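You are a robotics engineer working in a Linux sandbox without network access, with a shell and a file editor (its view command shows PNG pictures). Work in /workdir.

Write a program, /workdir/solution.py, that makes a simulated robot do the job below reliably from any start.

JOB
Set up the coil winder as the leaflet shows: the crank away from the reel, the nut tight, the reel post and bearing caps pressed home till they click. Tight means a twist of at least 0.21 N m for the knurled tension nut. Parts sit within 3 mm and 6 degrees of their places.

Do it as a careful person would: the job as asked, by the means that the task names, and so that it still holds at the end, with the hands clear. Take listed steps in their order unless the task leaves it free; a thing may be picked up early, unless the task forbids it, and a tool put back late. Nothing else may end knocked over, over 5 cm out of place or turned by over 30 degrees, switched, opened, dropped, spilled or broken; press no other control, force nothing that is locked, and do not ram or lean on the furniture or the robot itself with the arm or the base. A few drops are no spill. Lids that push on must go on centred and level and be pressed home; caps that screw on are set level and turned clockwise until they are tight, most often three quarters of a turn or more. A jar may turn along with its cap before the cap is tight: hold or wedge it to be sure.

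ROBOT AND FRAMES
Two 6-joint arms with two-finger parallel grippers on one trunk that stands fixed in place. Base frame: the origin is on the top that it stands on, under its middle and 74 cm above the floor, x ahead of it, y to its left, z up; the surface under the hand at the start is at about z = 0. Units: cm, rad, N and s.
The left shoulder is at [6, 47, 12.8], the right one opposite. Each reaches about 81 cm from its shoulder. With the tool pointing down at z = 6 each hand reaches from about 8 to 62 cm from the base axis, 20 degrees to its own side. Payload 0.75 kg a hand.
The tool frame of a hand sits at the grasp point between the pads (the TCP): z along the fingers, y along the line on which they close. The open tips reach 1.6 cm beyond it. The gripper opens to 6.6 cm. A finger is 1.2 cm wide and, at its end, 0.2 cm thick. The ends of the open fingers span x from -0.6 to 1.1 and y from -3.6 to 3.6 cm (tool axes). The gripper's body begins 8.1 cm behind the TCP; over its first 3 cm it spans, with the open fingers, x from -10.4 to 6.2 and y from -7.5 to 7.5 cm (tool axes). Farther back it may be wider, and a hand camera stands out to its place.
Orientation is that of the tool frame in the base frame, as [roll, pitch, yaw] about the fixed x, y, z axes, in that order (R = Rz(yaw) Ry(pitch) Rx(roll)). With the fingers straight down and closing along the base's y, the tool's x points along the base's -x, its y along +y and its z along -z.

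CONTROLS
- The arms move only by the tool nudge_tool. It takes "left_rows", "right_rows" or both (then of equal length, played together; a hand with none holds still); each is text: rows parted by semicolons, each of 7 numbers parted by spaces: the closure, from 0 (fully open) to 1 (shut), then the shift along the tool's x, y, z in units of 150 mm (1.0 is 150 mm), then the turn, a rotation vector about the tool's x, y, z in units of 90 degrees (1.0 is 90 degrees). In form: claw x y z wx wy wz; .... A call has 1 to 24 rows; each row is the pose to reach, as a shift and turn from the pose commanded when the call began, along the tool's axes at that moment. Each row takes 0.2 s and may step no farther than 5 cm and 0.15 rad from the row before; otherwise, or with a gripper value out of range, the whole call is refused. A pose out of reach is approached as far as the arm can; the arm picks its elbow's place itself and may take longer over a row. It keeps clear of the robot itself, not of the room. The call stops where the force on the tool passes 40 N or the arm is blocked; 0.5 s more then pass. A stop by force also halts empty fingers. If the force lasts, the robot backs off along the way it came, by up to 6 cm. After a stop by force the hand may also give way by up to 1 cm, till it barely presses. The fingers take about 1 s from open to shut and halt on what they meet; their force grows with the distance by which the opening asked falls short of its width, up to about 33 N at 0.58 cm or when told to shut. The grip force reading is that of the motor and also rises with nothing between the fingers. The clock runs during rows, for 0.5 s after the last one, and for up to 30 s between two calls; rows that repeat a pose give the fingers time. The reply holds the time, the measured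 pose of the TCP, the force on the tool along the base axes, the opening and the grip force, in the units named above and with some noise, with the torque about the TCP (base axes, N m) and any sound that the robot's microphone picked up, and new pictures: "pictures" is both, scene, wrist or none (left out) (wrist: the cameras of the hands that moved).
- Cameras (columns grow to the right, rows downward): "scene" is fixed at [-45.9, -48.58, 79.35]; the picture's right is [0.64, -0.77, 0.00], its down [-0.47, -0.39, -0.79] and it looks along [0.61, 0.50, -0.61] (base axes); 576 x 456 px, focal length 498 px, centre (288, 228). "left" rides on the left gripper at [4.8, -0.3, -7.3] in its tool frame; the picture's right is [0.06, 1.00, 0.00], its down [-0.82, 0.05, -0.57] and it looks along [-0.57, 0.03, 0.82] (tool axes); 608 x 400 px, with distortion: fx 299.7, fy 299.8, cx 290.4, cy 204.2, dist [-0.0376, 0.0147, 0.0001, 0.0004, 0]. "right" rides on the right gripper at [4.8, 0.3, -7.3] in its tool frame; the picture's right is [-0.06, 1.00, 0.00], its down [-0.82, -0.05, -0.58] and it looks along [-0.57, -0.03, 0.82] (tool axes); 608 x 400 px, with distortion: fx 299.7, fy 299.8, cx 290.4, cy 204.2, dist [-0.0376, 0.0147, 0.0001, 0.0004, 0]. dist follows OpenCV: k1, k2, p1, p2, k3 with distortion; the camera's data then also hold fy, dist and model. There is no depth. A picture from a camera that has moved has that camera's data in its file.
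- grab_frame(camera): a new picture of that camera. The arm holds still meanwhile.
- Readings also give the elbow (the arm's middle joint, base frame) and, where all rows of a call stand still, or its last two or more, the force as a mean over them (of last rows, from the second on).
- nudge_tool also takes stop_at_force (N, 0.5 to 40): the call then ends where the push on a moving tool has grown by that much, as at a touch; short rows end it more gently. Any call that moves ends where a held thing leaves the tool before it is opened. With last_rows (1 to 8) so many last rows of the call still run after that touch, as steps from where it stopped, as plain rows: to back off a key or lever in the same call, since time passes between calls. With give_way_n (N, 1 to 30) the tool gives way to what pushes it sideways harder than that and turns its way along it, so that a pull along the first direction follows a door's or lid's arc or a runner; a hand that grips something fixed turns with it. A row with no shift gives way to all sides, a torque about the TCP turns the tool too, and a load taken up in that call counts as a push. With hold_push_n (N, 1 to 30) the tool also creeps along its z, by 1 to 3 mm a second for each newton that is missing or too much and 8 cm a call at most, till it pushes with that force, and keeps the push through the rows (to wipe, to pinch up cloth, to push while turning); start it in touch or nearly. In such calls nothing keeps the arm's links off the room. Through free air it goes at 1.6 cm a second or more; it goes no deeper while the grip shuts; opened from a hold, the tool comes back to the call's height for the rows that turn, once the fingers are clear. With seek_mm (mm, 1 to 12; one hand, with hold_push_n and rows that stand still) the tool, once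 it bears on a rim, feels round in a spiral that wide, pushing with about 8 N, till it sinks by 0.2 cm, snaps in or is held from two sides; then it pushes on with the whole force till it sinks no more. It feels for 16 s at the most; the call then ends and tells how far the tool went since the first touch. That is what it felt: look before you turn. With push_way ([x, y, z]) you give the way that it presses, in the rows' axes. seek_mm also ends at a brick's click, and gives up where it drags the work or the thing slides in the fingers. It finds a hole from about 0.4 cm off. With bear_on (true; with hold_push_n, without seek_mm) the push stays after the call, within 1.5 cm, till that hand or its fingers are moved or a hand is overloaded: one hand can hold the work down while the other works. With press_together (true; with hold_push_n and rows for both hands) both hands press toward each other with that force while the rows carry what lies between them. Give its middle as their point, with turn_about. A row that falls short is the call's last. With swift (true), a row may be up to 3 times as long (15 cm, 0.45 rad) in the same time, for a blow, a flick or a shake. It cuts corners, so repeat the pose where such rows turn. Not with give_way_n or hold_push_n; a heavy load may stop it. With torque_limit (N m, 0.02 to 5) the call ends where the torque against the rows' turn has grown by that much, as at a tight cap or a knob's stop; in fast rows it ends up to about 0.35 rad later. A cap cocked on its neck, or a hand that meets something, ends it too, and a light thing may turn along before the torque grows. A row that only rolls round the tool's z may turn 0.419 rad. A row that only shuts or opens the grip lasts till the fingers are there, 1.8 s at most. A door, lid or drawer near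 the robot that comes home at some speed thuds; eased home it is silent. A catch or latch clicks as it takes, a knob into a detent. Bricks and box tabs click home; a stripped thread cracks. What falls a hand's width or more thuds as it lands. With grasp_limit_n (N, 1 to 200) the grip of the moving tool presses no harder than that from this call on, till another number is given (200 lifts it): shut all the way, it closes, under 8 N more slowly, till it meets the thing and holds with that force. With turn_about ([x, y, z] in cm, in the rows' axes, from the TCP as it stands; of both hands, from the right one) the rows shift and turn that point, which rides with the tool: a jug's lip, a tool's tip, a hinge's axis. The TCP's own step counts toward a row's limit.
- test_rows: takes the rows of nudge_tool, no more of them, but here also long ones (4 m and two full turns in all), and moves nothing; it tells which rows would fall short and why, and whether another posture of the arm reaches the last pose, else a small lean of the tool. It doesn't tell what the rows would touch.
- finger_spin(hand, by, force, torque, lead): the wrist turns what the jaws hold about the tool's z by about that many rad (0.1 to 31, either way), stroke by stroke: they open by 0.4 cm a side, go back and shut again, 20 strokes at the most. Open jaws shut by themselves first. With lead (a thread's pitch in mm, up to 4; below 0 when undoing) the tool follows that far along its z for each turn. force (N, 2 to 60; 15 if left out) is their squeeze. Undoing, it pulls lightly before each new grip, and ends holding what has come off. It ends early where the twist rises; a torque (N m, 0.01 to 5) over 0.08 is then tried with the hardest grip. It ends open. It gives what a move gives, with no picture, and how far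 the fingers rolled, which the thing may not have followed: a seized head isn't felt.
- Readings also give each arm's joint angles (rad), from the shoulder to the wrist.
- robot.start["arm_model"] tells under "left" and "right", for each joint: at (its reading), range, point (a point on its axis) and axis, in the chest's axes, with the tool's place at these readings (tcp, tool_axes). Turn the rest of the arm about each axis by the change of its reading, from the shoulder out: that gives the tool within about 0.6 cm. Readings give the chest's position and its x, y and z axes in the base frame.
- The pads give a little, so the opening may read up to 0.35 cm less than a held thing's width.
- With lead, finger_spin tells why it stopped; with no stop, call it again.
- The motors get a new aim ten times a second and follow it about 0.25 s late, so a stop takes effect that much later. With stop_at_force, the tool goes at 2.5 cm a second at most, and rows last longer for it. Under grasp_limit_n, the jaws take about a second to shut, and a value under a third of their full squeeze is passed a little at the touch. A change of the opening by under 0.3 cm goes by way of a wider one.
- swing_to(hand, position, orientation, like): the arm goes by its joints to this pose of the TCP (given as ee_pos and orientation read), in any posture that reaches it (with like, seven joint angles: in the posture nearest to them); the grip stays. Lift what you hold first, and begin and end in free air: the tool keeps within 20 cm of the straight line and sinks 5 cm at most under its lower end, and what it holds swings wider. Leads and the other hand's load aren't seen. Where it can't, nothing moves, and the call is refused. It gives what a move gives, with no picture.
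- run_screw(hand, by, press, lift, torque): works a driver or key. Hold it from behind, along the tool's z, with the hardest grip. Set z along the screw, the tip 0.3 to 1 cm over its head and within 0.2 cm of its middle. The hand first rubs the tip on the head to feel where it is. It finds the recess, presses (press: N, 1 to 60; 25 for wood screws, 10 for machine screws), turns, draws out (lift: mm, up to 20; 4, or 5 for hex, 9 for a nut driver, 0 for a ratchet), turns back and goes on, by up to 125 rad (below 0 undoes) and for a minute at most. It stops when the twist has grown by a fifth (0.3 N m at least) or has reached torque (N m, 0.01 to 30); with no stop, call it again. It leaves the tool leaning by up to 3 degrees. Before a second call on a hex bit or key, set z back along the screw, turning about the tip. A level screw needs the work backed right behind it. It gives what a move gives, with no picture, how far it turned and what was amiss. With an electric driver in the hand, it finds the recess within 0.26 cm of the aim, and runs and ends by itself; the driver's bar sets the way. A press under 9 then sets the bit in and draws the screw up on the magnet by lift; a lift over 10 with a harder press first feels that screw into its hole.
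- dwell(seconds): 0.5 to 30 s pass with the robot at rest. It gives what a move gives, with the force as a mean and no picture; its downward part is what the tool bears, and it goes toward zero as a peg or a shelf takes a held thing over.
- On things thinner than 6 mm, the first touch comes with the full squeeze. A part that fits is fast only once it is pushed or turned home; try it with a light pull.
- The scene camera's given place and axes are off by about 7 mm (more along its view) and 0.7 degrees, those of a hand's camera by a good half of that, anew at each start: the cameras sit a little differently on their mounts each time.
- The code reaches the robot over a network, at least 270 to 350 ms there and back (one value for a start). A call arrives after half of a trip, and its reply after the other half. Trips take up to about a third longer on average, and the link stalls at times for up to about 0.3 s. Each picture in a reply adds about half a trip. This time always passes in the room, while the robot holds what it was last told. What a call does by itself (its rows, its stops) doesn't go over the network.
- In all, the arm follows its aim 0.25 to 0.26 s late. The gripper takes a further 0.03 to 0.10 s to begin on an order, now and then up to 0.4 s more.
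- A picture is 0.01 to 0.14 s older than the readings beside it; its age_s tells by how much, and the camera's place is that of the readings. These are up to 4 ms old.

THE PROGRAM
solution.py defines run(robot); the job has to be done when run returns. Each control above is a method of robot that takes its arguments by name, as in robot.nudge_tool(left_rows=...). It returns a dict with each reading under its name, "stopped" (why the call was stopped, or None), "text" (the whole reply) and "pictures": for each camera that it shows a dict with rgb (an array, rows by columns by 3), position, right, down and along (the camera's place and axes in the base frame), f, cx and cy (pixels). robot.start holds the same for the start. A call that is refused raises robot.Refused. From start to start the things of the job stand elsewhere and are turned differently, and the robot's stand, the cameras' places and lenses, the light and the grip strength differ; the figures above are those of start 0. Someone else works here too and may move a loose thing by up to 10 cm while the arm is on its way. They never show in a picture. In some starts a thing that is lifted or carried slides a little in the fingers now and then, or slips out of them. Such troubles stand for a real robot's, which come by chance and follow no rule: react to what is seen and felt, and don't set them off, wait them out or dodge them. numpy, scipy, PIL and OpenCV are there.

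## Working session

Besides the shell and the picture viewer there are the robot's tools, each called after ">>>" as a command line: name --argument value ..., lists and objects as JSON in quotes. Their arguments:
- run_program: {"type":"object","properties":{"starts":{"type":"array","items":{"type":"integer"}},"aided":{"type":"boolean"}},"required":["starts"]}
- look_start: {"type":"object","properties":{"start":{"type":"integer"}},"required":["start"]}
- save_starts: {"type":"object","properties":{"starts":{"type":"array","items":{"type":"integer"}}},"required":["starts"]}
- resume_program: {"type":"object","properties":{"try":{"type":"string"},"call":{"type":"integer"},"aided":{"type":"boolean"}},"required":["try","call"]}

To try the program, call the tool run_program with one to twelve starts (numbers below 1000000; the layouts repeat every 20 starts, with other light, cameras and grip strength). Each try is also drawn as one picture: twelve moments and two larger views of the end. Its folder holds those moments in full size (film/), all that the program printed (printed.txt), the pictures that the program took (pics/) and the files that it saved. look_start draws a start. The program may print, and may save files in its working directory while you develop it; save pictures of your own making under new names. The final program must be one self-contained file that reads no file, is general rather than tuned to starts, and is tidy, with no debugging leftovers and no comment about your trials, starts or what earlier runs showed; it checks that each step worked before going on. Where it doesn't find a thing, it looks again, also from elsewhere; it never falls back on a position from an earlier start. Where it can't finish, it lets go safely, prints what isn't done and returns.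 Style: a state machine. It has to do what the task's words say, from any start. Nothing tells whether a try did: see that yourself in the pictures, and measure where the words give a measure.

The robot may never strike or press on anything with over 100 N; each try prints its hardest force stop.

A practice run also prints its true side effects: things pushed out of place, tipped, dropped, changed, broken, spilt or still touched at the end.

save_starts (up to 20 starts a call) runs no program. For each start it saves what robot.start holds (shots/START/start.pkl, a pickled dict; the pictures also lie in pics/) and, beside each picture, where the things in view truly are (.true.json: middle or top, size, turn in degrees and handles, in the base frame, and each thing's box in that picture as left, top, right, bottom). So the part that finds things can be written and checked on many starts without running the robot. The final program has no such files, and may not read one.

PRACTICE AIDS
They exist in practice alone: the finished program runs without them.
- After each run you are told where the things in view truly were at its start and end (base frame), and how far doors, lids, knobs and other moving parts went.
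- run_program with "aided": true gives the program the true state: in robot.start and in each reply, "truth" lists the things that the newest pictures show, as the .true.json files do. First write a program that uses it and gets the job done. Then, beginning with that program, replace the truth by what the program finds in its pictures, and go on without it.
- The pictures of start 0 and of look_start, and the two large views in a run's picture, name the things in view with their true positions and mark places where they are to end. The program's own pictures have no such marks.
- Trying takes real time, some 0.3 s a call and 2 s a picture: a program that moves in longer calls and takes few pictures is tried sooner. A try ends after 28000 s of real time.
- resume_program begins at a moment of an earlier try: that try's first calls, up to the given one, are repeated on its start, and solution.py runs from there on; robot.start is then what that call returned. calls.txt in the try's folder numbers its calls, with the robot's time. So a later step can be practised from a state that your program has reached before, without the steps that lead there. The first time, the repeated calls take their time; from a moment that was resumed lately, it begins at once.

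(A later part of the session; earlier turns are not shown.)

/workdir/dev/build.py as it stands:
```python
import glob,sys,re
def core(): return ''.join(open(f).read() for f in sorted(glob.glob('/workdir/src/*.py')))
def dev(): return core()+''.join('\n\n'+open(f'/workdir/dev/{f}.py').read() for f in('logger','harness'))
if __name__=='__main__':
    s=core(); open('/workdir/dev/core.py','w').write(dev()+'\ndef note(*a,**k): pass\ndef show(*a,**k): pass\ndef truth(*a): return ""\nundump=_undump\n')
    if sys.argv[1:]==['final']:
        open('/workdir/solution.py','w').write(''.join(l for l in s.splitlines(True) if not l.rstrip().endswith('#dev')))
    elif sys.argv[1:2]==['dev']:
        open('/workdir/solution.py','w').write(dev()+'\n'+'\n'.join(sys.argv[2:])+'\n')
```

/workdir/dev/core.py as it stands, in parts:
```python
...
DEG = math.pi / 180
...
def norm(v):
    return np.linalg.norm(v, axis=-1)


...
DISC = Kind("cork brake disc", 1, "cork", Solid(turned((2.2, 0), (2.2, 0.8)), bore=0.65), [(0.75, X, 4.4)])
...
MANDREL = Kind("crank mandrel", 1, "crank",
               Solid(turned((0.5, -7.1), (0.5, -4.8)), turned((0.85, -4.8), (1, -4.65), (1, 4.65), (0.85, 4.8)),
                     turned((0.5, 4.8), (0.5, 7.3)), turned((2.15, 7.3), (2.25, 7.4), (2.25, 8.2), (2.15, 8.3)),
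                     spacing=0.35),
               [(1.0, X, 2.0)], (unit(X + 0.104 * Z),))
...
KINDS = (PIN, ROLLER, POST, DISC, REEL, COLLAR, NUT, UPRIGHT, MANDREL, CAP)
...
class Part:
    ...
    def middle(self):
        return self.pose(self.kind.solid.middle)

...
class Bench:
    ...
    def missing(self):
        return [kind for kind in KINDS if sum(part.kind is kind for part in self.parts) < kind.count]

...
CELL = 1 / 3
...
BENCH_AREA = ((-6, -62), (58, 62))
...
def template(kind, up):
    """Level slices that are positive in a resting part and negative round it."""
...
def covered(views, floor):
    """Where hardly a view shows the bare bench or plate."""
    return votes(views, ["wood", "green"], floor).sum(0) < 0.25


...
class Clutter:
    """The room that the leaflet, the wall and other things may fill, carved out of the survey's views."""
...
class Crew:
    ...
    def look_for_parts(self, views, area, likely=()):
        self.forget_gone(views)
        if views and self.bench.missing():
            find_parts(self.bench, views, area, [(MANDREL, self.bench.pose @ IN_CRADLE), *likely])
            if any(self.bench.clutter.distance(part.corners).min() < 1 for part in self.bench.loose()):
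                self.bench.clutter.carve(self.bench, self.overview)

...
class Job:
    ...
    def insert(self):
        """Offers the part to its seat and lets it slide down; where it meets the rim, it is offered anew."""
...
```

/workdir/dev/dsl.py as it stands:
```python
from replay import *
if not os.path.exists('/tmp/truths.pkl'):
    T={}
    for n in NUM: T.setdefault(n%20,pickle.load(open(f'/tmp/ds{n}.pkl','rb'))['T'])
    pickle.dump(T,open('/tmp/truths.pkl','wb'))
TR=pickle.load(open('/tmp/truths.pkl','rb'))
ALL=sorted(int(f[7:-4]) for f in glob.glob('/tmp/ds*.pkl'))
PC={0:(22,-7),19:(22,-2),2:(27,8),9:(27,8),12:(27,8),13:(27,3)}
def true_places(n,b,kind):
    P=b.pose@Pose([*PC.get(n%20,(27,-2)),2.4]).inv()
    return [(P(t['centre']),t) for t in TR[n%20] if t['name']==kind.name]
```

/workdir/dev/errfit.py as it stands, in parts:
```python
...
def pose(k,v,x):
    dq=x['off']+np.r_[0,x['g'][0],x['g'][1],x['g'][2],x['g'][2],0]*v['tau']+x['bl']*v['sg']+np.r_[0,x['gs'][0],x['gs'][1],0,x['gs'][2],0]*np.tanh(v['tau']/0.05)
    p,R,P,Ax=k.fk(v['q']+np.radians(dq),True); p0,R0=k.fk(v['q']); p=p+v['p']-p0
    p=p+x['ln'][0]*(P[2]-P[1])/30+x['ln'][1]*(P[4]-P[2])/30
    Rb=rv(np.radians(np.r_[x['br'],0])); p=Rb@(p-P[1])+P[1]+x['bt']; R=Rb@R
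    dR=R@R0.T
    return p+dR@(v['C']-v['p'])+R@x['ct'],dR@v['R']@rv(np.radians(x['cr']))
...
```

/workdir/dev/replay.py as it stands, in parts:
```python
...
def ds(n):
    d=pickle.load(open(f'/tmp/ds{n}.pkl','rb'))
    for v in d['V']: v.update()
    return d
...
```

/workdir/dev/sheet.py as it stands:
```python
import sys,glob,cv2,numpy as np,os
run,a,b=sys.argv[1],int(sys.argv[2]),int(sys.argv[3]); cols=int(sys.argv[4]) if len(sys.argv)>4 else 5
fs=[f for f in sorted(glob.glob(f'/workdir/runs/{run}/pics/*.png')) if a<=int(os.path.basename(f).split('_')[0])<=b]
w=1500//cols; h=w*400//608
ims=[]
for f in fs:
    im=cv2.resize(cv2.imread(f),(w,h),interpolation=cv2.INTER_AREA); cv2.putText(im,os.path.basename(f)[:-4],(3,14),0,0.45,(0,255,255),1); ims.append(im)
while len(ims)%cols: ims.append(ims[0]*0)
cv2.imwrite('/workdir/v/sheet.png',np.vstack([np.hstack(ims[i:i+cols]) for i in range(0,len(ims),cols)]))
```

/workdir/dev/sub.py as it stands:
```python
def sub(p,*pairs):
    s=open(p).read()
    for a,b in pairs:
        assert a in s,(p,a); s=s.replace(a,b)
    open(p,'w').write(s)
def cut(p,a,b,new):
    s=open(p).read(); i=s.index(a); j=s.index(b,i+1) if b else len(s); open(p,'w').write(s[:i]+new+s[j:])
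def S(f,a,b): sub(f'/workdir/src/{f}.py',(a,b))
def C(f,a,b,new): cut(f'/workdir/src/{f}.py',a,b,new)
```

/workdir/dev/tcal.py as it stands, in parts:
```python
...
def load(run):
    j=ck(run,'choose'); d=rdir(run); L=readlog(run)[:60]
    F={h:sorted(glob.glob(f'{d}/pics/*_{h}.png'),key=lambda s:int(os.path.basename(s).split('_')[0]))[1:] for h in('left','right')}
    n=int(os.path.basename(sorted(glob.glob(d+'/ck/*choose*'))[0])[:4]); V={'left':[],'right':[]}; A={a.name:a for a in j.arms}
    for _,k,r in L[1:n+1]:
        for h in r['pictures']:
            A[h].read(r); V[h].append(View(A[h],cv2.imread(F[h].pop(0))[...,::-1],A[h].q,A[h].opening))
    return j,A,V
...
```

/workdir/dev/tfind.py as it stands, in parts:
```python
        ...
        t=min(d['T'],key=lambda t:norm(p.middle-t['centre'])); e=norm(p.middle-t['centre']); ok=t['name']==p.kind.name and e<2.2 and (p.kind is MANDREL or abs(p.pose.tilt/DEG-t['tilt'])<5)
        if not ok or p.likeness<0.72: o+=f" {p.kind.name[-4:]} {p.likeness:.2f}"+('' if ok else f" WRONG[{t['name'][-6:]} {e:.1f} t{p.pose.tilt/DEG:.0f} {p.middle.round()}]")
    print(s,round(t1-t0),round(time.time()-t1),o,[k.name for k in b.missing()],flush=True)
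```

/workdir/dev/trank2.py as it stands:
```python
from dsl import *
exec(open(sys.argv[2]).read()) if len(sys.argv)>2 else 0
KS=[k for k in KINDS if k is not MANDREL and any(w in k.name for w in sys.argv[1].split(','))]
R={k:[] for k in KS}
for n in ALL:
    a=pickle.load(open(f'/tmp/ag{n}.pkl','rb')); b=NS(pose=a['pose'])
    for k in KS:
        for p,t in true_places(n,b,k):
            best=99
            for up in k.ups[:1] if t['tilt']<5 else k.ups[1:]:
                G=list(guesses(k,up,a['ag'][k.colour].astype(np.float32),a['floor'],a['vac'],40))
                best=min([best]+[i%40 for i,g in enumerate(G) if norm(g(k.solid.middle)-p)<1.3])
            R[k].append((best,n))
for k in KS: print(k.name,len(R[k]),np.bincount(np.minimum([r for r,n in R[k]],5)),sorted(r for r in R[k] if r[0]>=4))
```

```bash
cd /workdir; cat > /tmp/o1.py <<'E'
_g=guesses
def guesses(k,up,ag,*a):
    ag=np.array([np.maximum(s-cv2.medianBlur((255*s).astype(np.uint8),41)/np.float32(255),0) for s in ag]); return _g(k,up,ag,*a)
E
cat > /tmp/o2.py <<'E'
_g=guesses
def guesses(k,up,ag,*a):
    ag=np.array([np.maximum(s-ndimage.zoom(ndimage.percentile_filter(s[1::3,1::3],80,17),3,order=1),0) for s in ag[:len(template(k,up))]]); return _g(k,up,ag,*a)
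E
time (./py dev/trank2.py disc /tmp/o1.py | sed 's/^/o1 /' & ./py dev/trank2.py disc /tmp/o2.py | sed 's/^/o2 /'; wait)
```

```text
o1 cork brake disc 102 [28 35 16  4  4 15] [(4, 2), (4, 42), (4, 54), (4, 89), (5, 0), (5, 49), (5, 60), (5, 62), (5, 80), (5, 100), (5, 109), (5, 120), (5, 140), (5, 200), (6, 82), (6, 122), (6, 202), (6, 214), (7, 102)]
o2 cork brake disc 102 [92  9  0  1] []
real	0m4.518s
user	0m6.980s
sys	0m0.946s
```

```bash
cd /workdir; python3 - <<'E'
import sys; sys.path.insert(0,'dev')
from sub import *
S('i_find','''def template(kind, up):''','''def above_wood(shares):
    """By how much level slices of cork's colour exceed the bench top round them, which is nearly as brown."""
    usual = ndimage.percentile_filter(shares[0, ::3, ::3], 80, 17)
    return 3 * np.maximum(shares - cv2.resize(usual, shares.shape[:0:-1]), 0)


def template(kind, up):''')
S('i_find','''    bulk = CELL * ndimage.distance_transform_edt(covered(views, floor)) > 4
''','''    if "cork" in agreed:
        agreed["cork"] = above_wood(agreed["cork"])
    bulk = CELL * ndimage.distance_transform_edt(covered(views, floor)) > 4
''')
E
python3 dev/build.py; cat > dev/t.py <<'E'
from dsl import *
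R=[]
for n in ALL:
    a=pickle.load(open(f'/tmp/ag{n}.pkl','rb')); b=NS(pose=a['pose']); p,t=true_places(n,b,DISC)[0]
    ag=above_wood(a['ag']['cork'].astype(np.float32)); s=cv2.filter2D(ag[0],-1,template(DISC,Z)[0])
    R.append((round(float(s[norm(a['floor']-p)<1.3].max()),2),n))
print(sorted(R)[:20])
E
./py dev/t.py
cat > dev/tfind2.py <<'E'
from dsl import *
a=sys.argv[1:]
for s in ALL[int(a[0][1:])::2] if a[0][0]=='h' else map(int,a):
    d=ds(s); c=d['crew']; b=c.bench; t0=time.time(); V=d['V']; b.parts=[]; b.leeway=0
    b.clutter=Clutter(); c.overview=[]; b.phantoms=[]; c.look_for_parts(V,BENCH_AREA); o=''; t1=time.time()
    for p in sorted(b.parts,key=lambda p:KINDS.index(p.kind)):
        q,t=min(true_places(s,b,p.kind),key=lambda t:norm(p.middle-t[0])); e=norm(p.middle-q); ok=e<1.5 and (p.kind is MANDREL or abs(p.pose.tilt/DEG-t['tilt'])<5)
        if not ok or p.likeness<0.68: o+=f" {p.kind.name[-4:]} {p.likeness:.2f}"+('' if ok else f" WRONG[{e:.1f} t{p.pose.tilt/DEG:.0f} {p.middle.round()}]")
    print(s,round(t1-t0),o,[k.name for k in b.missing()] or '',flush=True)
E
(./py dev/tfind2.py h0 > /tmp/f0.txt 2>&1 & ./py dev/tfind2.py h1 > /tmp/f1.txt 2>&1 &) ; sleep 500; cat /tmp/f0.txt /tmp/f1.txt | sort -n | awk 'NF>2'; cat /tmp/f?.txt | wc -l
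```

```text
[(0.44, 202), (0.45, 122), (0.46, 214), (0.47, 2), (0.47, 102), (0.48, 138), (0.49, 42), (0.49, 62), (0.5, 100), (0.51, 60), (0.52, 82), (0.52, 109), (0.53, 85), (0.55, 0), (0.55, 58), (0.56, 78), (0.56, 80), (0.58, 5), (0.58, 13), (0.58, 29)]
2 47   pin 0.59 post 0.59 llar 0.63 ight 0.67 
10 46  post 0.68 ight 0.64 
13 39   pin 0.66  pin 0.60 
17 21  post 0.65 
42 22   pin 0.61 post 0.62 
53 36   pin 0.67 
54 18  ller 0.64 
62 27   pin 0.59 post 0.63 
70 49  post 0.54 ight 0.64 
74 30   cap 0.68 
77 24  post 0.66 
80 17  ller 0.67 
82 17   pin 0.59 ller 0.67 
90 49  post 0.58 ight 0.56 WRONG[78.0 t90 [ 54. -51.   1.]] 
93 13   pin 0.62 
97 23  post 0.63 
101 37  ight 0.65 
102 13   pin 0.58 
54
```

```bash
cd /workdir; ls runs/037_start216/pics | grep png | tail -62 | tr '\n' ' '; ./py dev/sheet.py 037_start216 555 720 6
```

```text
409_left.png 414_left.png 435_left.png 558_left.png 565_left.png 569_left.png 573_left.png 574_left.png 575_left.png 577_left.png 579_left.png 580_left.png 581_left.png 582_left.png 583_left.png 585_left.png 589_left.png 596_left.png 600_left.png 617_left.png 618_left.png 621_left.png 623_left.png 625_left.png 627_left.png 629_left.png 631_left.png 634_left.png 637_left.png 645_left.png 647_left.png 650_left.png 652_left.png 655_left.png 663_left.png 666_left.png 668_left.png 670_left.png 671_left.png 680_left.png 682_left.png 685_left.png 687_left.png 688_left.png 695_left.png 700_left.png 713_right.png 720_right.png 725_right.png 744_right.png 747_right.png 754_right.png 758_right.png 774_right.png 780_right.png 787_right.png 791_right.png 808_right.png 809_right.png 816_right.png 820_right.png 835_right.png 
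```

View /workdir/v/sheet.png

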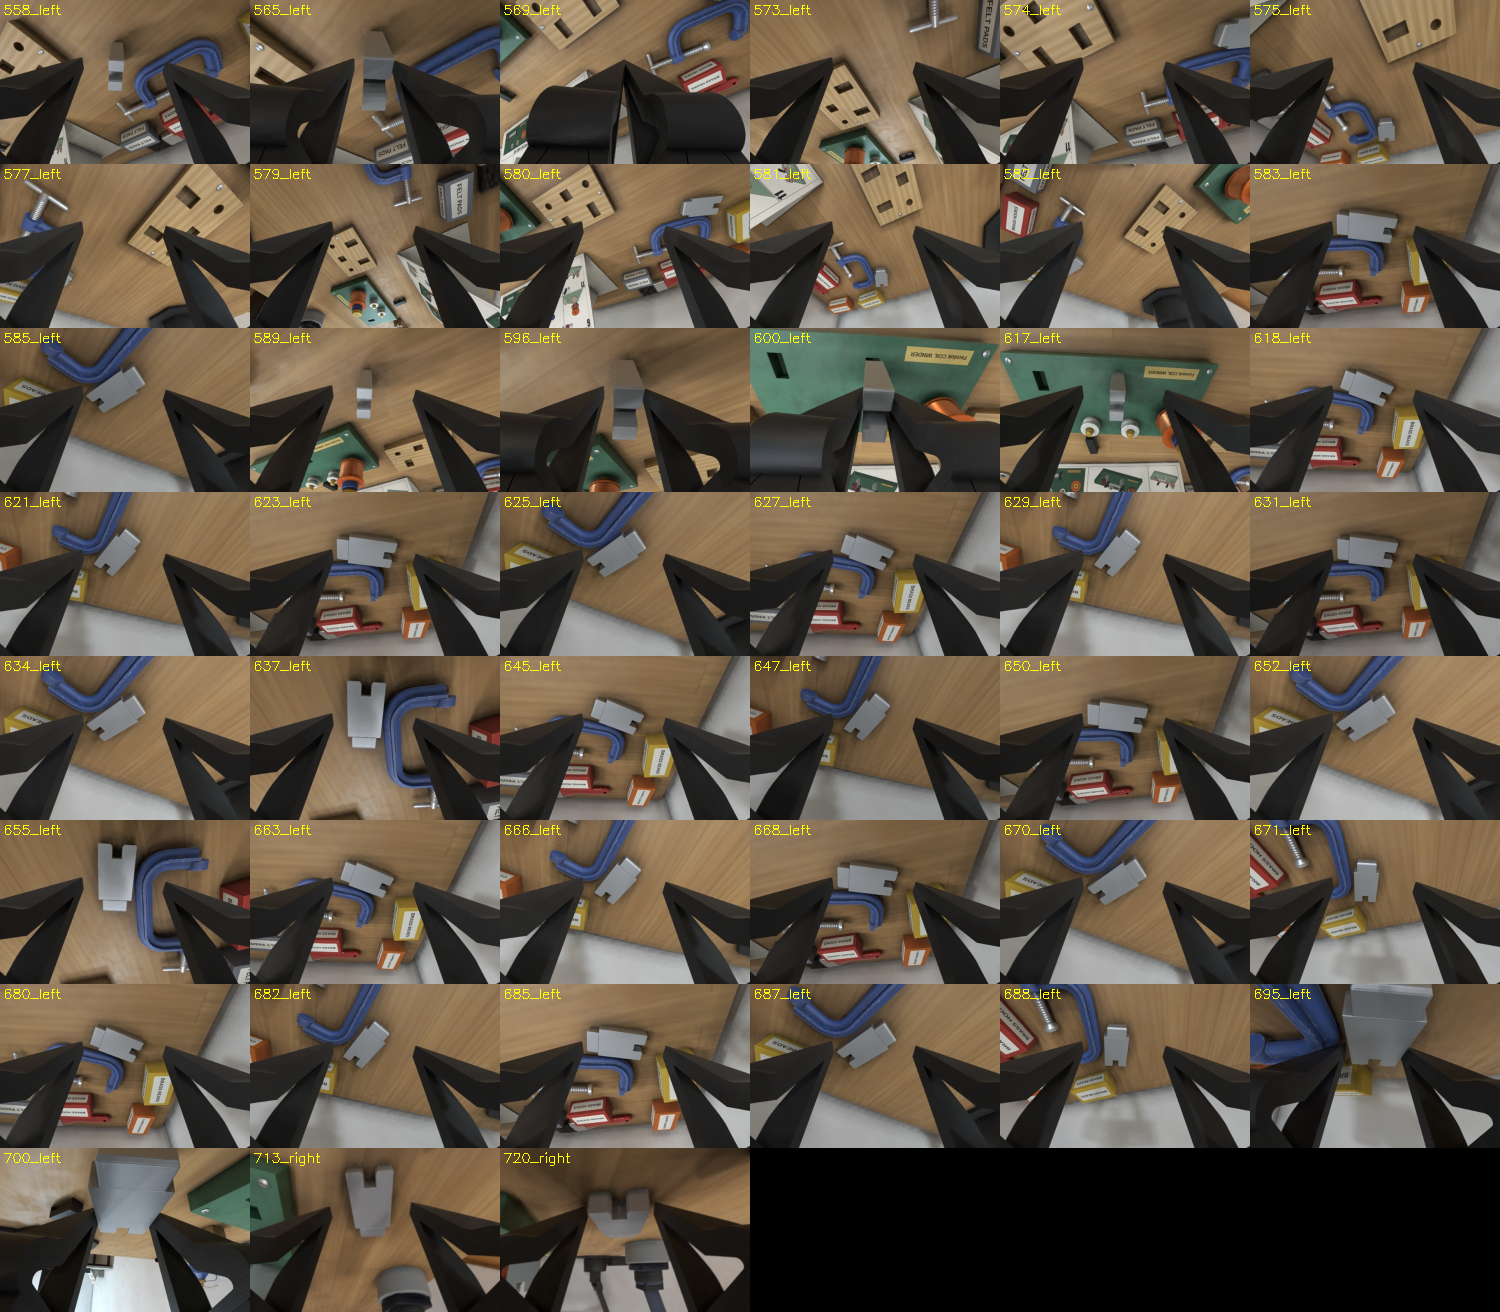

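```bash
sleep 400; cat /tmp/f0.txt /tmp/f1.txt | sort -n | awk 'NF>2 && $1>102'; cat /tmp/f?.txt | wc -l
```

```text
110 49  ller 0.67 post 0.55 ight 0.54 
113 37   pin 0.59  pin 0.58 ight 0.67 ight 0.60 
117 23  post 0.65 
122 18   pin 0.64 ller 0.59 
130 49  ller 0.60 ight 0.64 
134 26   cap 0.68 
135 37  ight 0.67 
140 17  ller 0.68 
202 24   pin 0.61 post 0.60 
203 16  ller 0.67 
210 43  post 0.64 ight 0.59 
213 34   pin 0.65 
214 32   cap 0.66 
217 22  post 0.67 
100
```

```bash
cd /workdir; sleep 20; cat /tmp/f?.txt | wc -l; tail -qn1 /tmp/f?.txt; python3 dev/build.py final; python3 dev/lint.py; cp solution.py /tmp/final4.py; python3 dev/build.py dev "STOP=lambda j,s:_R[0].last['t']>3000"
```

```text
102
218 10  
219 11  
unused def run 2087
unused local edges _eye 334
attrs never read set()
undefined set()
```

>>> run_program --starts '[214,220,221,222,223,224,225,226,227,228,229,230]'

```text
start 214: the program ran to its end; ended at 1223 s after 675 calls; force stops 0; side effects: none; picture: runs/040_start214/film.png
truly, at the start (base frame, cm): winder upright middle [17.4, 22.2, 3.9], turned -4.0 degrees; winder upright middle [13.3, 14.6, 3.9], turned 11.0 degrees; crank mandrel middle [33.1, -29.1, 3.0], turned -90.0 degrees; cork brake disc middle [42.0, 0.9, 0.4], turned -145.0 degrees; copper wire reel middle [39.2, 38.7, 2.0], turned -105.0 degrees; blue collar middle [17.5, 28.3, 0.6], turned -159.0 degrees; guide pin middle [7.6, 9.3, 2.3], turned 113.0 degrees; guide roller middle [15.0, -35.7, 1.0], turned -162.0 degrees; guide pin middle [10.4, 20.3, 2.3], turned -9.0 degrees; guide roller middle [24.1, -33.6, 1.0], turned 172.0 degrees; bearing cap middle [33.3, -48.4, 0.9], turned -20.0 degrees; bearing cap middle [10.0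, -10.4, 0.9], turned -71.0 degrees; reel post middle [23.0, 28.3, 4.7], turned 79.0 degrees; knurled tension nut middle [19.2, 45.5, 0.7], turned 40.0 degrees; grey felt pack middle [62.0, 27.0, 1.8], turned -93.0 degrees; g clamp middle [52.5, 40.0, 1.3], turned 82.0 degrees
truly, at the end (base frame, cm): winder upright middle [23.6, -12.4, 4.7], turned 90.0 degrees; winder upright middle [23.6, -1.0, 4.7], turned 90.0 degrees; crank mandrel middle [23.6, -8.4, 7.7], turned -90.0 degrees; cork brake disc middle [28.8, 8.6, 3.2], turned -77.0 degrees; copper wire reel middle [28.8, 8.6, 5.6], turned 118.0 degrees; blue collar middle [28.8, 8.6, 8.2], turned 144.0 degrees; guide pin middle [31.4, -5.4, 3.1], turned -169.0 degrees; guide roller middle [31.3, -5.4, 3.4], turned -75.0 degrees; guide pin middle [31.4, 1.6, 3.1], turned 89.0 degrees; guide roller middle [31.4, 1.6, 3.4], turned 120.0 degrees; bearing cap middle [23.6, -1.0, 8.7], turned 90.0 degrees; bearing cap middle [23.6, -12.4, 8.7], turned 90.0 degrees; knurled tension nut middle [28.8, 8.6, 9.5], turned -131.0 degrees; g clamp middle [52.5, 40.0, 1.3], turned 82.0 degrees; adjustable spanner middle [54.5, -44.0, 0.8], turned -98.0 degrees; yellow bead pack middle [54.5, 56.5, 1.8], turned 5.0 degrees
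The coil winder is set up.

start 220: the program ran to its end; ended at 1412 s after 798 calls; force stops 0; side effects: none; picture: runs/040_start220/film.png
truly, at the start (base frame, cm): winder upright middle [19.3, 17.6, 3.9], turned 133.0 degrees; winder upright middle [36.3, 4.3, 3.9], turned -170.0 degrees; crank mandrel middle [28.1, -34.1, 3.0], turned -90.0 degrees; cork brake disc middle [3.2, 19.4, 0.4], turned 97.0 degrees; copper wire reel middle [19.9, 30.7, 2.0], turned -72.0 degrees; blue collar middle [2.5, 33.7, 0.6], turned -6.0 degrees; guide pin middle [30.0, 6.4, 2.3], turned 25.0 degrees; guide roller middle [33.0, -1.5, 1.0], turned 31.0 degrees; guide pin middle [37.8, -9.0, 2.3], turned 30.0 degrees; guide roller middle [37.0, -32.0, 1.0], turned -85.0 degrees; bearing cap middle [20.6, -28.3, 0.9], turned 30.0 degrees; bearing cap middle [10.3, -5.4, 0.9], turned -73.0 degrees; reel post middle [28.9, 37.3, 4.7], turned 7.0 degrees; knurled tension nut middle [27.7, 31.0, 0.7], turned 154.0 degrees; leaflet middle [52.5, -7.4, 13.3], turned -96.0 degrees; g clamp middle [47.5, 35.0, 1.3], turned 82.0 degrees
truly, at the end (base frame, cm): winder upright middle [18.6, -6.0, 4.7], turned 90.0 degrees; winder upright middle [18.6, -17.4, 4.7], turned -90.0 degrees; crank mandrel middle [18.6, -13.3, 7.7], turned -90.0 degrees; copper wire reel middle [23.8, 3.6, 5.6], turned -4.0 degrees; blue collar middle [23.8, 3.6, 8.2], turned -36.0 degrees; guide pin middle [26.4, -10.4, 3.1], turned -43.0 degrees; guide roller middle [26.4, -10.3, 3.4], turned 166.0 degrees; guide roller middle [26.4, -3.4, 3.4], turned -103.0 degrees; bearing cap middle [18.6, -6.0, 8.7], turned -90.0 degrees; bearing cap middle [18.6, -17.4, 8.7],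 turned 90.0 degrees; knurled tension nut middle [23.8, 3.6, 9.5], turned -116.0 degrees; g clamp middle [47.5, 35.0, 1.3], turned 82.0 degrees; yellow bead pack middle [49.5, 51.5, 1.8], turned 5.0 degrees; adjustable spanner middle [49.5, -49.0, 0.8], turned -98.0 degrees; red hook pack middle [57.2, 34.0, 1.8], turned -88.0 degrees; oil can middle [60.5, -57.0, 9.3], turned 70.0 degrees
The coil winder is set up.

start 221: the program ran to its end; ended at 1238 s after 708 calls; force stops 0; side effects: none; picture: runs/040_start221/film.png
truly, at the start (base frame, cm): winder upright middle [31.0, 46.9, 3.9], turned -32.0 degrees; winder upright middle [11.6, 23.5, 3.9], turned 142.0 degrees; crank mandrel middle [33.1, -29.1, 3.0], turned -90.0 degrees; cork brake disc middle [13.7, -6.4, 0.4], turned -9.0 degrees; copper wire reel middle [30.5, 36.3, 2.0], turned 107.0 degrees; blue collar middle [48.0, 24.5, 0.6], turned -104.0 degrees; guide pin middle [16.3, 0.0, 2.3], turned 164.0 degrees; guide roller middle [40.2, -16.7, 1.0], turned -150.0 degrees; guide roller middle [11.4, -19.5, 1.0], turned -110.0 degrees; bearing cap middle [37.6, -9.6, 0.9], turned 82.0 degrees; bearing cap middle [22.5, -43.8, 0.9], turned -58.0 degrees; reel post middle [36.3, 11.0, 4.7], turned -110.0 degrees; knurled tension nut middle [3.7, 33.5, 0.7], turned 10.0 degrees; leaflet middle [55.9, -5.7, 13.3], turned -97.0 degrees; g clamp middle [52.5, 40.0, 1.3], turned 82.0 degrees; grey felt pack middle [62.0, 27.0, 1.8], turned -93.0 degrees
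truly, at the end (base frame, cm): winder upright middle [23.6, -12.4, 4.7], turned 90.0 degrees; winder upright middle [23.6, -1.0, 4.7], turned -90.0 degrees; crank mandrel middle [23.7, -8.4, 7.7], turned -90.0 degrees; cork brake disc middle [28.8, 8.6, 3.2], turned -175.0 degrees; copper wire reel middle [28.8, 8.6, 5.6], turned 8.0 degrees; blue collar middle [28.8, 8.6, 8.2], turned -163.0 degrees; guide roller middle [31.4, -5.4, 3.4], turned -141.0 degrees; guide pin middle [31.4, 1.6, 3.1], turned -135.0 degrees; guide roller middle [31.4, 1.6, 3.4], turned 138.0 degrees; bearing cap middle [23.6, -12.4, 8.7], turned 90.0 degrees; bearing cap middle [23.6, -1.0, 8.7], turned -90.0 degrees; knurled tension nut middle [28.8, 8.6, 9.5], turned -80.0 degrees; g clamp middle [52.5, 40.0, 1.3], turned 82.0 degrees; adjustable spanner middle [54.5, -44.0, 0.8], turned -98.0 degrees; yellow bead pack middle [54.5, 56.5, 1.8], turned 5.0 degrees; copper elbow middle [52.5, -60.0, 1.3], turned -50.0 degrees
The coil winder is set up.

start 222: the program ran to its end; ended at 1547 s after 850 calls; force stops 1, the hardest at 40 N; side effects: none; picture: runs/040_start222/film.png
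truly, at the start (base frame, cm): winder upright middle [43.9, 38.4, 0.8], turned -34.0 degrees; winder upright middle [27.8, 55.7, 3.9], turned 15.0 degrees; crank mandrel middle [33.1, -19.1, 3.0], turned -90.0 degrees; cork brake disc middle [17.8, 24.4, 0.4], turned 106.0 degrees; copper wire reel middle [6.6, 8.5, 2.0], turned -19.0 degrees; blue collar middle [26.8, 46.3, 0.6], turned 107.0 degrees; guide roller middle [21.5, -30.2, 1.0], turned -53.0 degrees; guide pin middle [11.5, 34.6, 0.6], turned 11.0 degrees; guide roller middle [11.8, -9.0, 1.0], turned -133.0 degrees; bearing cap middle [40.4, -28.6, 0.9], turned -32.0 degrees; bearing cap middle [37.2, 6.6, 0.9], turned -79.0 degrees; reel post middle [24.7, 35.8, 4.7], turned 17.0 degrees; knurled tension nut middle [36.1, 23.5, 0.7], turned 27.0 degrees; leaflet middle [57.4, 7.9, 13.3], turned -106.0 degrees; g clamp middle [52.5, 50.0, 1.3], turned 82.0 degrees; grey felt pack middle [62.0, 37.0, 1.8], turned -93.0 degrees
truly, at the end (base frame, cm): winder upright middle [23.6, -2.4, 4.7], turned -90.0 degrees; winder upright middle [23.6, 9.0, 4.7], turned -90.0 degrees; crank mandrel middle [23.6, 1.7, 7.7], turned -90.0 degrees; cork brake disc middle [28.8, 18.6, 3.2], turned 3.0 degrees; copper wire reel middle [28.8, 18.6, 5.6], turned 2.0 degrees; blue collar middle [28.8, 18.6, 8.2], turned 66.0 degrees; guide pin middle [31.4, 11.6, 3.1], turned -162.0 degrees; guide roller middle [31.4, 4.6, 3.4], turned 118.0 degrees; guide pin middle [31.4, 4.6, 3.1], turned 22.0 degrees; guide roller middle [31.4, 11.6, 3.4], turned -68.0 degrees; bearing cap middle [23.6, 9.0, 8.7], turned -89.0 degrees; bearing cap middle [23.6, -2.4, 8.7], turned 90.0 degrees; knurled tension nut middle [28.8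, 18.6, 9.5], turned -11.0 degrees; copper elbow middle [52.5, -50.0, 1.3], turned -50.0 degrees; g clamp middle [52.5, 50.0, 1.3], turned 82.0 degrees; adjustable spanner middle [54.5, -34.0, 0.8], turned -98.0 degrees
Setback in state press: the right arm stopped: stopped in row 8 (right hand): the force on the tool passed its limit at 40 N (the readings are from after the stop); the commanded pose is now the measured one
The coil winder is set up.

start 223: the program ran to its end; ended at 1555 s after 929 calls; force stops 0; side effects: none; picture: runs/040_start223/film.png
truly, at the start (base frame, cm): winder upright middle [13.4, 3.8, 3.9], turned 144.0 degrees; winder upright middle [40.0, 7.5, 3.9], turned 118.0 degrees; crank mandrel middle [33.1, -29.1, 3.0], turned -90.0 degrees; cork brake disc middle [29.7, 42.3, 0.4], turned -63.0 degrees; copper wire reel middle [10.6, 17.2, 2.0], turned -166.0 degrees; blue collar middle [6.9, 29.5, 0.6], turned 109.0 degrees; guide pin middle [37.0, 3.4, 2.3], turned -38.0 degrees; guide roller middle [10.8, -5.4, 1.0], turned -13.0 degrees; guide pin middle [25.3, 15.9, 2.3], turned 148.0 degrees; guide roller middle [22.7, -31.5, 1.0], turned 64.0 degrees; bearing cap middle [10.2, -30.8, 0.9], turned 54.0 degrees; bearing cap middle [38.4, -5.5, 0.9], turned 72.0 degrees; reel post middle [18.4, 18.7, 4.7], turned 83.0 degrees; knurled tension nut middle [50.2, 25.1, 0.7], turned 55.0 degrees; leaflet middle [56.7, -6.5, 13.3], turned -93.0 degrees; g clamp middle [52.5, 40.0, 1.3], turned 82.0 degrees
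truly, at the end (base frame, cm): winder upright middle [23.6, -1.0, 4.7], turned 90.0 degrees; winder upright middle [23.6, -12.4, 4.7], turned 90.0 degrees; crank mandrel middle [23.6, -8.3, 7.7], turned -90.0 degrees; cork brake disc middle [28.8, 8.6, 3.2], turned 139.0 degrees; copper wire reel middle [28.8, 8.6, 5.6], turned 124.0 degrees; blue collar middle [28.8, 8.6, 8.2], turned 13.0 degrees; guide roller middle [31.4, 1.6, 3.4], turned 84.0 degrees; guide pin middle [31.4, 1.6, 3.1], turned -79.0 degrees; guide roller middle [31.4, -5.4, 3.4], turned 170.0 degrees; bearing cap middle [23.6, -1.0, 8.7], turned 90.0 degrees; bearing cap middle [23.6, -12.4, 8.7], turned 90.0 degrees; knurled tension nut middle [28.8, 8.6, 9.5], turned -1.0 degrees; g clamp middle [52.5, 40.0, 1.3], turned 82.0 degrees; adjustable spanner middle [54.5, -44.0, 0.8], turned -98.0 degrees; copper elbow middle [52.5, -60.0, 1.3], turned -50.0 degrees; red hook pack middle [62.2, 39.0, 1.8], turned -88.0 degrees
The coil winder is set up.

start 224: the program ran to its end; ended at 1132 s after 655 calls; force stops 0; side effects: none; picture: runs/040_start224/film.png
truly, at the start (base frame, cm): winder upright middle [26.7, 14.1, 3.9], turned -97.0 degrees; winder upright middle [10.1, 14.0, 3.9], turned -35.0 degrees; crank mandrel middle [33.1, -29.1, 3.0], turned -90.0 degrees; cork brake disc middle [18.9, 23.4, 0.4], turned 158.0 degrees; copper wire reel middle [7.8, 33.4, 2.0], turned -98.0 degrees; blue collar middle [7.7, 21.1, 0.6], turned -33.0 degrees; guide pin middle [17.1, 17.1, 2.3], turned -168.0 degrees; guide roller middle [12.5, -20.5, 1.0], turned -141.0 degrees; guide pin middle [16.5, 5.0, 2.3], turned 163.0 degrees; guide roller middle [36.2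, -49.7, 1.0], turned -140.0 degrees; bearing cap middle [26.2, -22.3, 0.9], turned -36.0 degrees; bearing cap middle [39.5, 3.1, 0.9], turned -140.0 degrees; reel post middle [41.6, 38.4, 4.7], turned -22.0 degrees; knurled tension nut middle [17.7, 30.3, 0.7], turned 167.0 degrees; adjustable spanner middle [54.5, -44.0, 0.8], turned -98.0 degrees; copper elbow middle [52.5, -60.0, 1.3], turned -50.0 degrees
truly, at the end (base frame, cm): winder upright middle [23.6, -12.4, 4.7], turned -90.0 degrees; winder upright middle [23.6, -1.0, 4.7], turned -90.0 degrees; crank mandrel middle [23.6, -8.3, 7.7], turned -90.0 degrees; cork brake disc middle [28.8, 8.6, 3.2], turned 119.0 degrees; copper wire reel middle [28.8, 8.6, 5.6], turned -123.0 degrees; blue collar middle [28.8, 8.6, 8.2], turned -118.0 degrees; guide pin middle [31.4, 1.6, 3.1], turned 24.0 degrees; guide roller middle [31.4, 1.7, 3.4], turned 113.0 degrees; guide roller middle [31.4, -5.4, 3.4], turned 11.0 degrees; bearing cap middle [23.6, -1.0, 8.7], turned 90.0 degrees; bearing cap middle [23.6, -12.4, 8.7], turned -90.0 degrees; knurled tension nut middle [28.8, 8.6, 9.5], turned 55.0 degrees; g clamp middle [52.5, 40.0, 1.3], turned 82.0 degrees; adjustable spanner middle [54.5, -44.0, 0.8], turned -98.0 degrees; copper elbow middle [52.5, -60.0, 1.3], turned -50.0 degrees; oil can middle [65.5, -52.0, 9.3], turned 70.0 degrees
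The coil winder is set up.

start 225: the program ran to its end; ended at 1159 s after 651 calls; force stops 0; side effects: none; picture: runs/040_start225/film.png
truly, at the start (base frame, cm): winder upright middle [36.5, 10.5, 3.9], turned 163.0 degrees; winder upright middle [39.4, 3.7, 3.9], turned -147.0 degrees; crank mandrel middle [33.1, -29.1, 3.0], turned -90.0 degrees; cork brake disc middle [16.7, 35.5, 0.4], turned -68.0 degrees; copper wire reel middle [39.8, 34.2, 2.0], turned -44.0 degrees; blue collar middle [7.4, 23.7, 0.6], turned -147.0 degrees; guide pin middle [13.5, 35.4, 2.3], turned 99.0 degrees; guide roller middle [21.8, -24.3, 1.0], turned -172.0 degrees; guide pin middle [33.3, 39.4, 2.3], turned -5.0 degrees; guide roller middle [10.4, -11.8, 1.0], turned 11.0 degrees; bearing cap middle [26.7, -46.1, 0.9], turned -150.0 degrees; bearing cap middle [16.8, -33.4, 0.9], turned 105.0 degrees; reel post middle [13.9, 8.8, 4.7], turned -40.0 degrees; knurled tension nut middle [8.8, 17.7, 0.7], turned 7.0 degrees; adjustable spanner middle [54.5, -44.0, 0.8], turned -98.0 degrees; copper elbow middle [52.5, -60.0, 1.3], turned -50.0 degrees
truly, at the end (base frame, cm): winder upright middle [23.6, -1.0, 4.7], turned 90.0 degrees; winder upright middle [23.6, -12.4, 4.7], turned 90.0 degrees; crank mandrel middle [23.6, -8.4, 7.7], turned -90.0 degrees; copper wire reel middle [28.8, 8.6, 5.6], turned -97.0 degrees; blue collar middle [28.8, 8.6, 8.2], turned 148.0 degrees; guide pin middle [31.4, -5.4, 3.1], turned -140.0 degrees; guide roller middle [31.4, 1.5, 3.4], turned 108.0 degrees; guide pin middle [31.4, 1.6, 3.1], turned 37.0 degrees; guide roller middle [31.4, -5.4, 3.4], turned 165.0 degrees; bearing cap middle [23.6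, -1.0, 8.7], turned -90.0 degrees; bearing cap middle [23.6, -12.4, 8.7], turned 90.0 degrees; knurled tension nut middle [28.8, 8.6, 9.5], turned -75.0 degrees; g clamp middle [52.5, 40.0, 1.3], turned 82.0 degrees; adjustable spanner middle [54.5, -44.0, 0.8], turned -98.0 degrees; copper elbow middle [52.5, -60.0, 1.3], turned -50.0 degrees; red hook pack middle [62.2, 39.0, 1.8], turned -88.0 degrees
The coil winder is set up.

start 226: the program ran to its end; ended at 1222 s after 657 calls; force stops 0; side effects: none; picture: runs/040_start226/film.png
truly, at the start (base frame, cm): winder upright middle [10.9, 14.0, 3.9], turned 102.0 degrees; winder upright middle [34.8, 35.3, 3.9], turned -143.0 degrees; crank mandrel middle [33.1, -29.1, 3.0], turned -90.0 degrees; cork brake disc middle [26.0, 45.0, 0.4], turned -179.0 degrees; copper wire reel middle [22.3, 25.8, 2.0], turned -82.0 degrees; blue collar middle [39.8, 42.1, 0.6], turned -117.0 degrees; guide pin middle [27.7, 37.3, 2.3], turned -106.0 degrees; guide roller middle [24.9, -24.4, 1.0], turned 90.0 degrees; guide pin middle [36.4, -17.6, 2.3], turned 137.0 degrees; guide roller middle [7.9, -5.0, 1.0], turned -130.0 degrees; bearing cap middle [24.4, -29.2, 0.9], turned -109.0 degrees; bearing cap middle [38.4, -11.0, 0.9], turned 147.0 degrees; reel post middle [22.3, 15.3, 4.7], turned -106.0 degrees; knurled tension nut middle [5.0, 22.3, 0.7], turned -138.0 degrees; adjustable spanner middle [54.5, -44.0, 0.8], turned -98.0 degrees; copper elbow middle [52.5, -60.0, 1.3], turned -50.0 degrees
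truly, at the end (base frame, cm): winder upright middle [23.6, -12.4, 4.7], turned -90.0 degrees; winder upright middle [23.6, -1.0, 4.7], turned -90.0 degrees; crank mandrel middle [23.6, -8.4, 7.7], turned -90.0 degrees; copper wire reel middle [28.8, 8.6, 5.6], turned -174.0 degrees; blue collar middle [28.8, 8.6, 8.2], turned -148.0 degrees; guide pin middle [31.4, 1.6, 3.1], turned 108.0 degrees; guide roller middle [31.4, 1.7, 3.4], turned -7.0 degrees; guide pin middle [31.4, -5.4, 3.1], turned -50.0 degrees; guide roller middle [31.4, -5.4, 3.4], turned 41.0 degrees; bearing cap middle [23.6, -1.0, 8.7], turned -90.0 degrees; bearing cap middle [23.6, -12.4, 8.7], turned -90.0 degrees; knurled tension nut middle [28.8, 8.6, 9.5], turned 155.0 degrees; g clamp middle [52.5, 40.0, 1.3], turned 82.0 degrees; adjustable spanner middle [54.5, -44.0, 0.8], turned -98.0 degrees; yellow bead pack middle [54.5, 56.5, 1.8], turned 5.0 degrees; red hook pack middle [62.2, 39.0, 1.8], turned -88.0 degrees
The coil winder is set up.

start 227: the program ran to its end; ended at 1214 s after 683 calls; force stops 0; side effects: none; picture: runs/040_start227/film.png
truly, at the start (base frame, cm): winder upright middle [23.5, 23.9, 3.9], turned -149.0 degrees; winder upright middle [42.2, 26.5, 3.9], turned 137.0 degrees; crank mandrel middle [33.1, -29.1, 3.0], turned -90.0 degrees; cork brake disc middle [20.7, 18.1, 0.4], turned 168.0 degrees; copper wire reel middle [37.0, 45.3, 2.0], turned 102.0 degrees; blue collar middle [17.3, 28.1, 0.6], turned -1.0 degrees; guide pin middle [34.7, 38.7, 2.3], turned -71.0 degrees; guide roller middle [16.3, -30.6, 1.0], turned 80.0 degrees; guide pin middle [22.9, 34.6, 2.3], turned -64.0 degrees; guide roller middle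 [39.2, -19.9, 1.0], turned -102.0 degrees; bearing cap middle [38.9, -11.8, 0.9], turned 85.0 degrees; bearing cap middle [39.4, -1.3, 0.9], turned -113.0 degrees; reel post middle [38.0, 14.0, 4.7], turned 48.0 degrees; knurled tension nut middle [23.3, 45.7, 0.7], turned 127.0 degrees; leaflet middle [54.5, -3.5, 13.3], turned -92.0 degrees; g clamp middle [52.5, 40.0, 1.3], turned 82.0 degrees
truly, at the end (base frame, cm): winder upright middle [23.6, -1.0, 4.7], turned -90.0 degrees; winder upright middle [23.6, -12.4, 4.7], turned 90.0 degrees; crank mandrel middle [23.6, -8.4, 7.7], turned -90.0 degrees; cork brake disc middle [28.8, 8.6, 3.2], turned 130.0 degrees; copper wire reel middle [28.8, 8.6, 5.6], turned 134.0 degrees; blue collar middle [28.8, 8.6, 8.2], turned 68.0 degrees; guide pin middle [31.4, -5.4, 3.1], turned 127.0 degrees; guide roller middle [31.4, 1.7, 3.4], turned 16.0 degrees; guide pin middle [31.4, 1.6, 3.1], turned 5.0 degrees; guide roller middle [31.4, -5.4, 3.4], turned -160.0 degrees; bearing cap middle [23.6, -12.4, 8.7], turned -90.0 degrees; bearing cap middle [23.6, -1.0, 8.7], turned -90.0 degrees; knurled tension nut middle [28.8, 8.6, 9.5], turned -179.0 degrees; g clamp middle [52.5, 40.0, 1.3], turned 82.0 degrees; adjustable spanner middle [54.5, -44.0, 0.8], turned -98.0 degrees; yellow bead pack middle [54.5, 56.5, 1.8], turned 5.0 degrees
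The coil winder is set up.

start 228: the program ran to its end; ended at 1394 s after 799 calls; force stops 0; side effects: none; picture: runs/040_start228/film.png
truly, at the start (base frame, cm): winder upright middle [22.5, 25.4, 3.9], turned 41.0 degrees; winder upright middle [47.6, 23.2, 3.9], turned -90.0 degrees; crank mandrel middle [33.1, -29.1, 3.0], turned -90.0 degrees; cork brake disc middle [41.7, 27.7, 0.4], turned 179.0 degrees; copper wire reel middle [6.8, 18.6, 2.0], turned 171.0 degrees; blue collar middle [17.7, 35.8, 0.6], turned -166.0 degrees; guide pin middle [14.7, 29.8, 2.3], turned -57.0 degrees; guide roller middle [8.6, -7.6, 1.0], turned 46.0 degrees; guide pin middle [14.5, 14.7, 2.3], turned -168.0 degrees; guide roller middle [34.3, -47.3, 1.0], turned -43.0 degrees; bearing cap middle [38.3, -7.4, 0.9], turned -146.0 degrees; bearing cap middle [46.2, -30.0, 0.9], turned 118.0 degrees; reel post middle [36.7, 36.0, 4.7], turned -145.0 degrees; knurled tension nut middle [23.7, 34.6, 0.7], turned 99.0 degrees; leaflet middle [53.4, -2.0, 13.3], turned -90.0 degrees; g clamp middle [52.5, 40.0, 1.3], turned 82.0 degrees
truly, at the end (base frame, cm): winder upright middle [23.6, -1.0, 4.7], turned 90.0 degrees; winder upright middle [23.6, -12.4, 4.7], turned -90.0 degrees; crank mandrel middle [23.6, -8.2, 7.7], turned -90.0 degrees; copper wire reel middle [28.8, 8.6, 5.6], turned 111.0 degrees; blue collar middle [28.8, 8.6, 8.2], turned 136.0 degrees; guide roller middle [31.3, -5.5, 3.4], turned -154.0 degrees; guide pin middle [31.4, 1.6, 3.1], turned -58.0 degrees; guide roller middle [31.5, 1.6, 3.4], turned -68.0 degrees; bearing cap middle [23.6, -12.4, 8.7], turned 90.0 degrees; bearing cap middle [23.6, -1.0,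 8.7], turned -90.0 degrees; knurled tension nut middle [28.8, 8.6, 9.5], turned -6.0 degrees; g clamp middle [52.5, 40.0, 1.3], turned 82.0 degrees; adjustable spanner middle [54.5, -44.0, 0.8], turned -98.0 degrees; yellow bead pack middle [54.5, 56.5, 1.8], turned 5.0 degrees; copper elbow middle [52.5, -60.0, 1.3], turned -50.0 degrees; red hook pack middle [62.2, 39.0, 1.8], turned -88.0 degrees
The coil winder is set up.

start 229: the program ran to its end; ended at 1346 s after 695 calls; force stops 0; side effects: none; picture: runs/040_start229/film.png
truly, at the start (base frame, cm): winder upright middle [30.9, 53.7, 3.9], turned -52.0 degrees; winder upright middle [19.0, 51.7, 3.9], turned -73.0 degrees; crank mandrel middle [33.1, -19.1, 3.0], turned -90.0 degrees; cork brake disc middle [6.5, 12.2, 0.4], turned -8.0 degrees; copper wire reel middle [8.2, 21.1, 2.0], turned -95.0 degrees; blue collar middle [20.2, 40.3, 0.6], turned -119.0 degrees; guide pin middle [38.0, 7.3, 2.3], turned 48.0 degrees; guide roller middle [12.6, -26.1, 1.0], turned 112.0 degrees; guide pin middle [7.8, 36.4, 2.3], turned -43.0 degrees; guide roller middle [26.3, -23.9, 1.0], turned 59.0 degrees; bearing cap middle [13.0, -1.0, 0.9], turned -172.0 degrees; bearing cap middle [42.1, -26.9, 0.9], turned -146.0 degrees; reel post middle [17.8, 31.6, 4.7], turned 44.0 degrees; knurled tension nut middle [40.3, 18.4, 0.7], turned -49.0 degrees; copper elbow middle [52.5, -50.0, 1.3], turned -50.0 degrees; adjustable spanner middle [54.5, -34.0, 0.8], turned -98.0 degrees
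truly, at the end (base frame, cm): winder upright middle [23.6, 9.0, 4.7], turned -90.0 degrees; winder upright middle [23.6, -2.4, 4.7], turned 90.0 degrees; crank mandrel middle [23.6, 1.7, 7.7], turned -90.0 degrees; copper wire reel middle [28.8, 18.6, 5.6], turned 36.0 degrees; blue collar middle [28.8, 18.6, 8.2], turned -87.0 degrees; guide pin middle [31.4, 11.6, 3.1], turned 79.0 degrees; guide roller middle [31.4, 11.6, 3.4], turned -99.0 degrees; guide pin middle [31.4, 4.6, 3.1], turned -124.0 degrees; guide roller middle [31.4, 4.6, 3.4], turned 125.0 degrees; bearing cap middle [23.6, 9.0, 8.7], turned 90.0 degrees; bearing cap middle [23.6, -2.4, 8.7], turned -90.0 degrees; knurled tension nut middle [28.8, 18.6, 9.5], turned 123.0 degrees; g clamp middle [52.5, 50.0, 1.3], turned 82.0 degrees; copper elbow middle [52.5, -50.0, 1.3], turned -50.0 degrees; adjustable spanner middle [54.5, -34.0, 0.8], turned -98.0 degrees; grey felt pack middle [62.0, 37.0, 1.8], turned -93.0 degrees
The coil winder is set up.

start 230: the program ran to its end; ended at 1301 s after 704 calls; force stops 0; side effects: none; picture: runs/040_start230/film.png
truly, at the start (base frame, cm): winder upright middle [22.0, 20.8, 2.0], turned -179.0 degrees; winder upright middle [13.4, 17.4, 3.9], turned 48.0 degrees; crank mandrel middle [33.1, -29.1, 3.0], turned -90.0 degrees; cork brake disc middle [12.6, -1.7, 0.4], turned -103.0 degrees; copper wire reel middle [25.2, 34.4, 2.0], turned 84.0 degrees; guide pin middle [3.8, 29.7, 2.3], turned -32.0 degrees; guide roller middle [24.3, -51.9, 1.0], turned -47.0 degrees; guide pin middle [6.9, -2.4, 2.3], turned -151.0 degrees; guide roller middle [36.9, -15.4, 1.0], turned 43.0 degrees; bearing cap middle [12.4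, -13.3, 0.9], turned 59.0 degrees; bearing cap middle [41.5, -36.2, 0.9], turned 123.0 degrees; reel post middle [22.4, 43.7, 4.7], turned -25.0 degrees; knurled tension nut middle [38.4, 44.6, 0.7], turned 176.0 degrees; adjustable spanner middle [54.5, -44.0, 0.8], turned -98.0 degrees; copper elbow middle [52.5, -60.0, 1.3], turned -50.0 degrees; oil can middle [65.5, -52.0, 9.3], turned 70.0 degrees
truly, at the end (base frame, cm): winder upright middle [23.6, -12.4, 4.7], turned 90.0 degrees; winder upright middle [23.6, -1.0, 4.7], turned 90.0 degrees; crank mandrel middle [23.6, -8.2, 7.7], turned -90.0 degrees; copper wire reel middle [28.8, 8.6, 5.6], turned -38.0 degrees; blue collar middle [28.8, 8.6, 8.2], turned 49.0 degrees; guide roller middle [31.4, 1.7, 3.4], turned -30.0 degrees; guide roller middle [31.4, -5.4, 3.4], turned 15.0 degrees; bearing cap middle [23.6, -12.4, 8.7], turned -90.0 degrees; bearing cap middle [23.6, -1.0, 8.7], turned -90.0 degrees; knurled tension nut middle [28.8, 8.6, 9.5], turned 17.0 degrees; g clamp middle [52.5, 40.0, 1.3], turned 82.0 degrees; adjustable spanner middle [54.5, -44.0, 0.8], turned -98.0 degrees; yellow bead pack middle [54.5, 56.5, 1.8], turned 5.0 degrees; copper elbow middle [52.5, -60.0, 1.3], turned -50.0 degrees; red hook pack middle [62.2, 39.0, 1.8], turned -88.0 degrees; oil can middle [65.5, -52.0, 9.3], turned 70.0 degrees
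The coil winder is set up.
```

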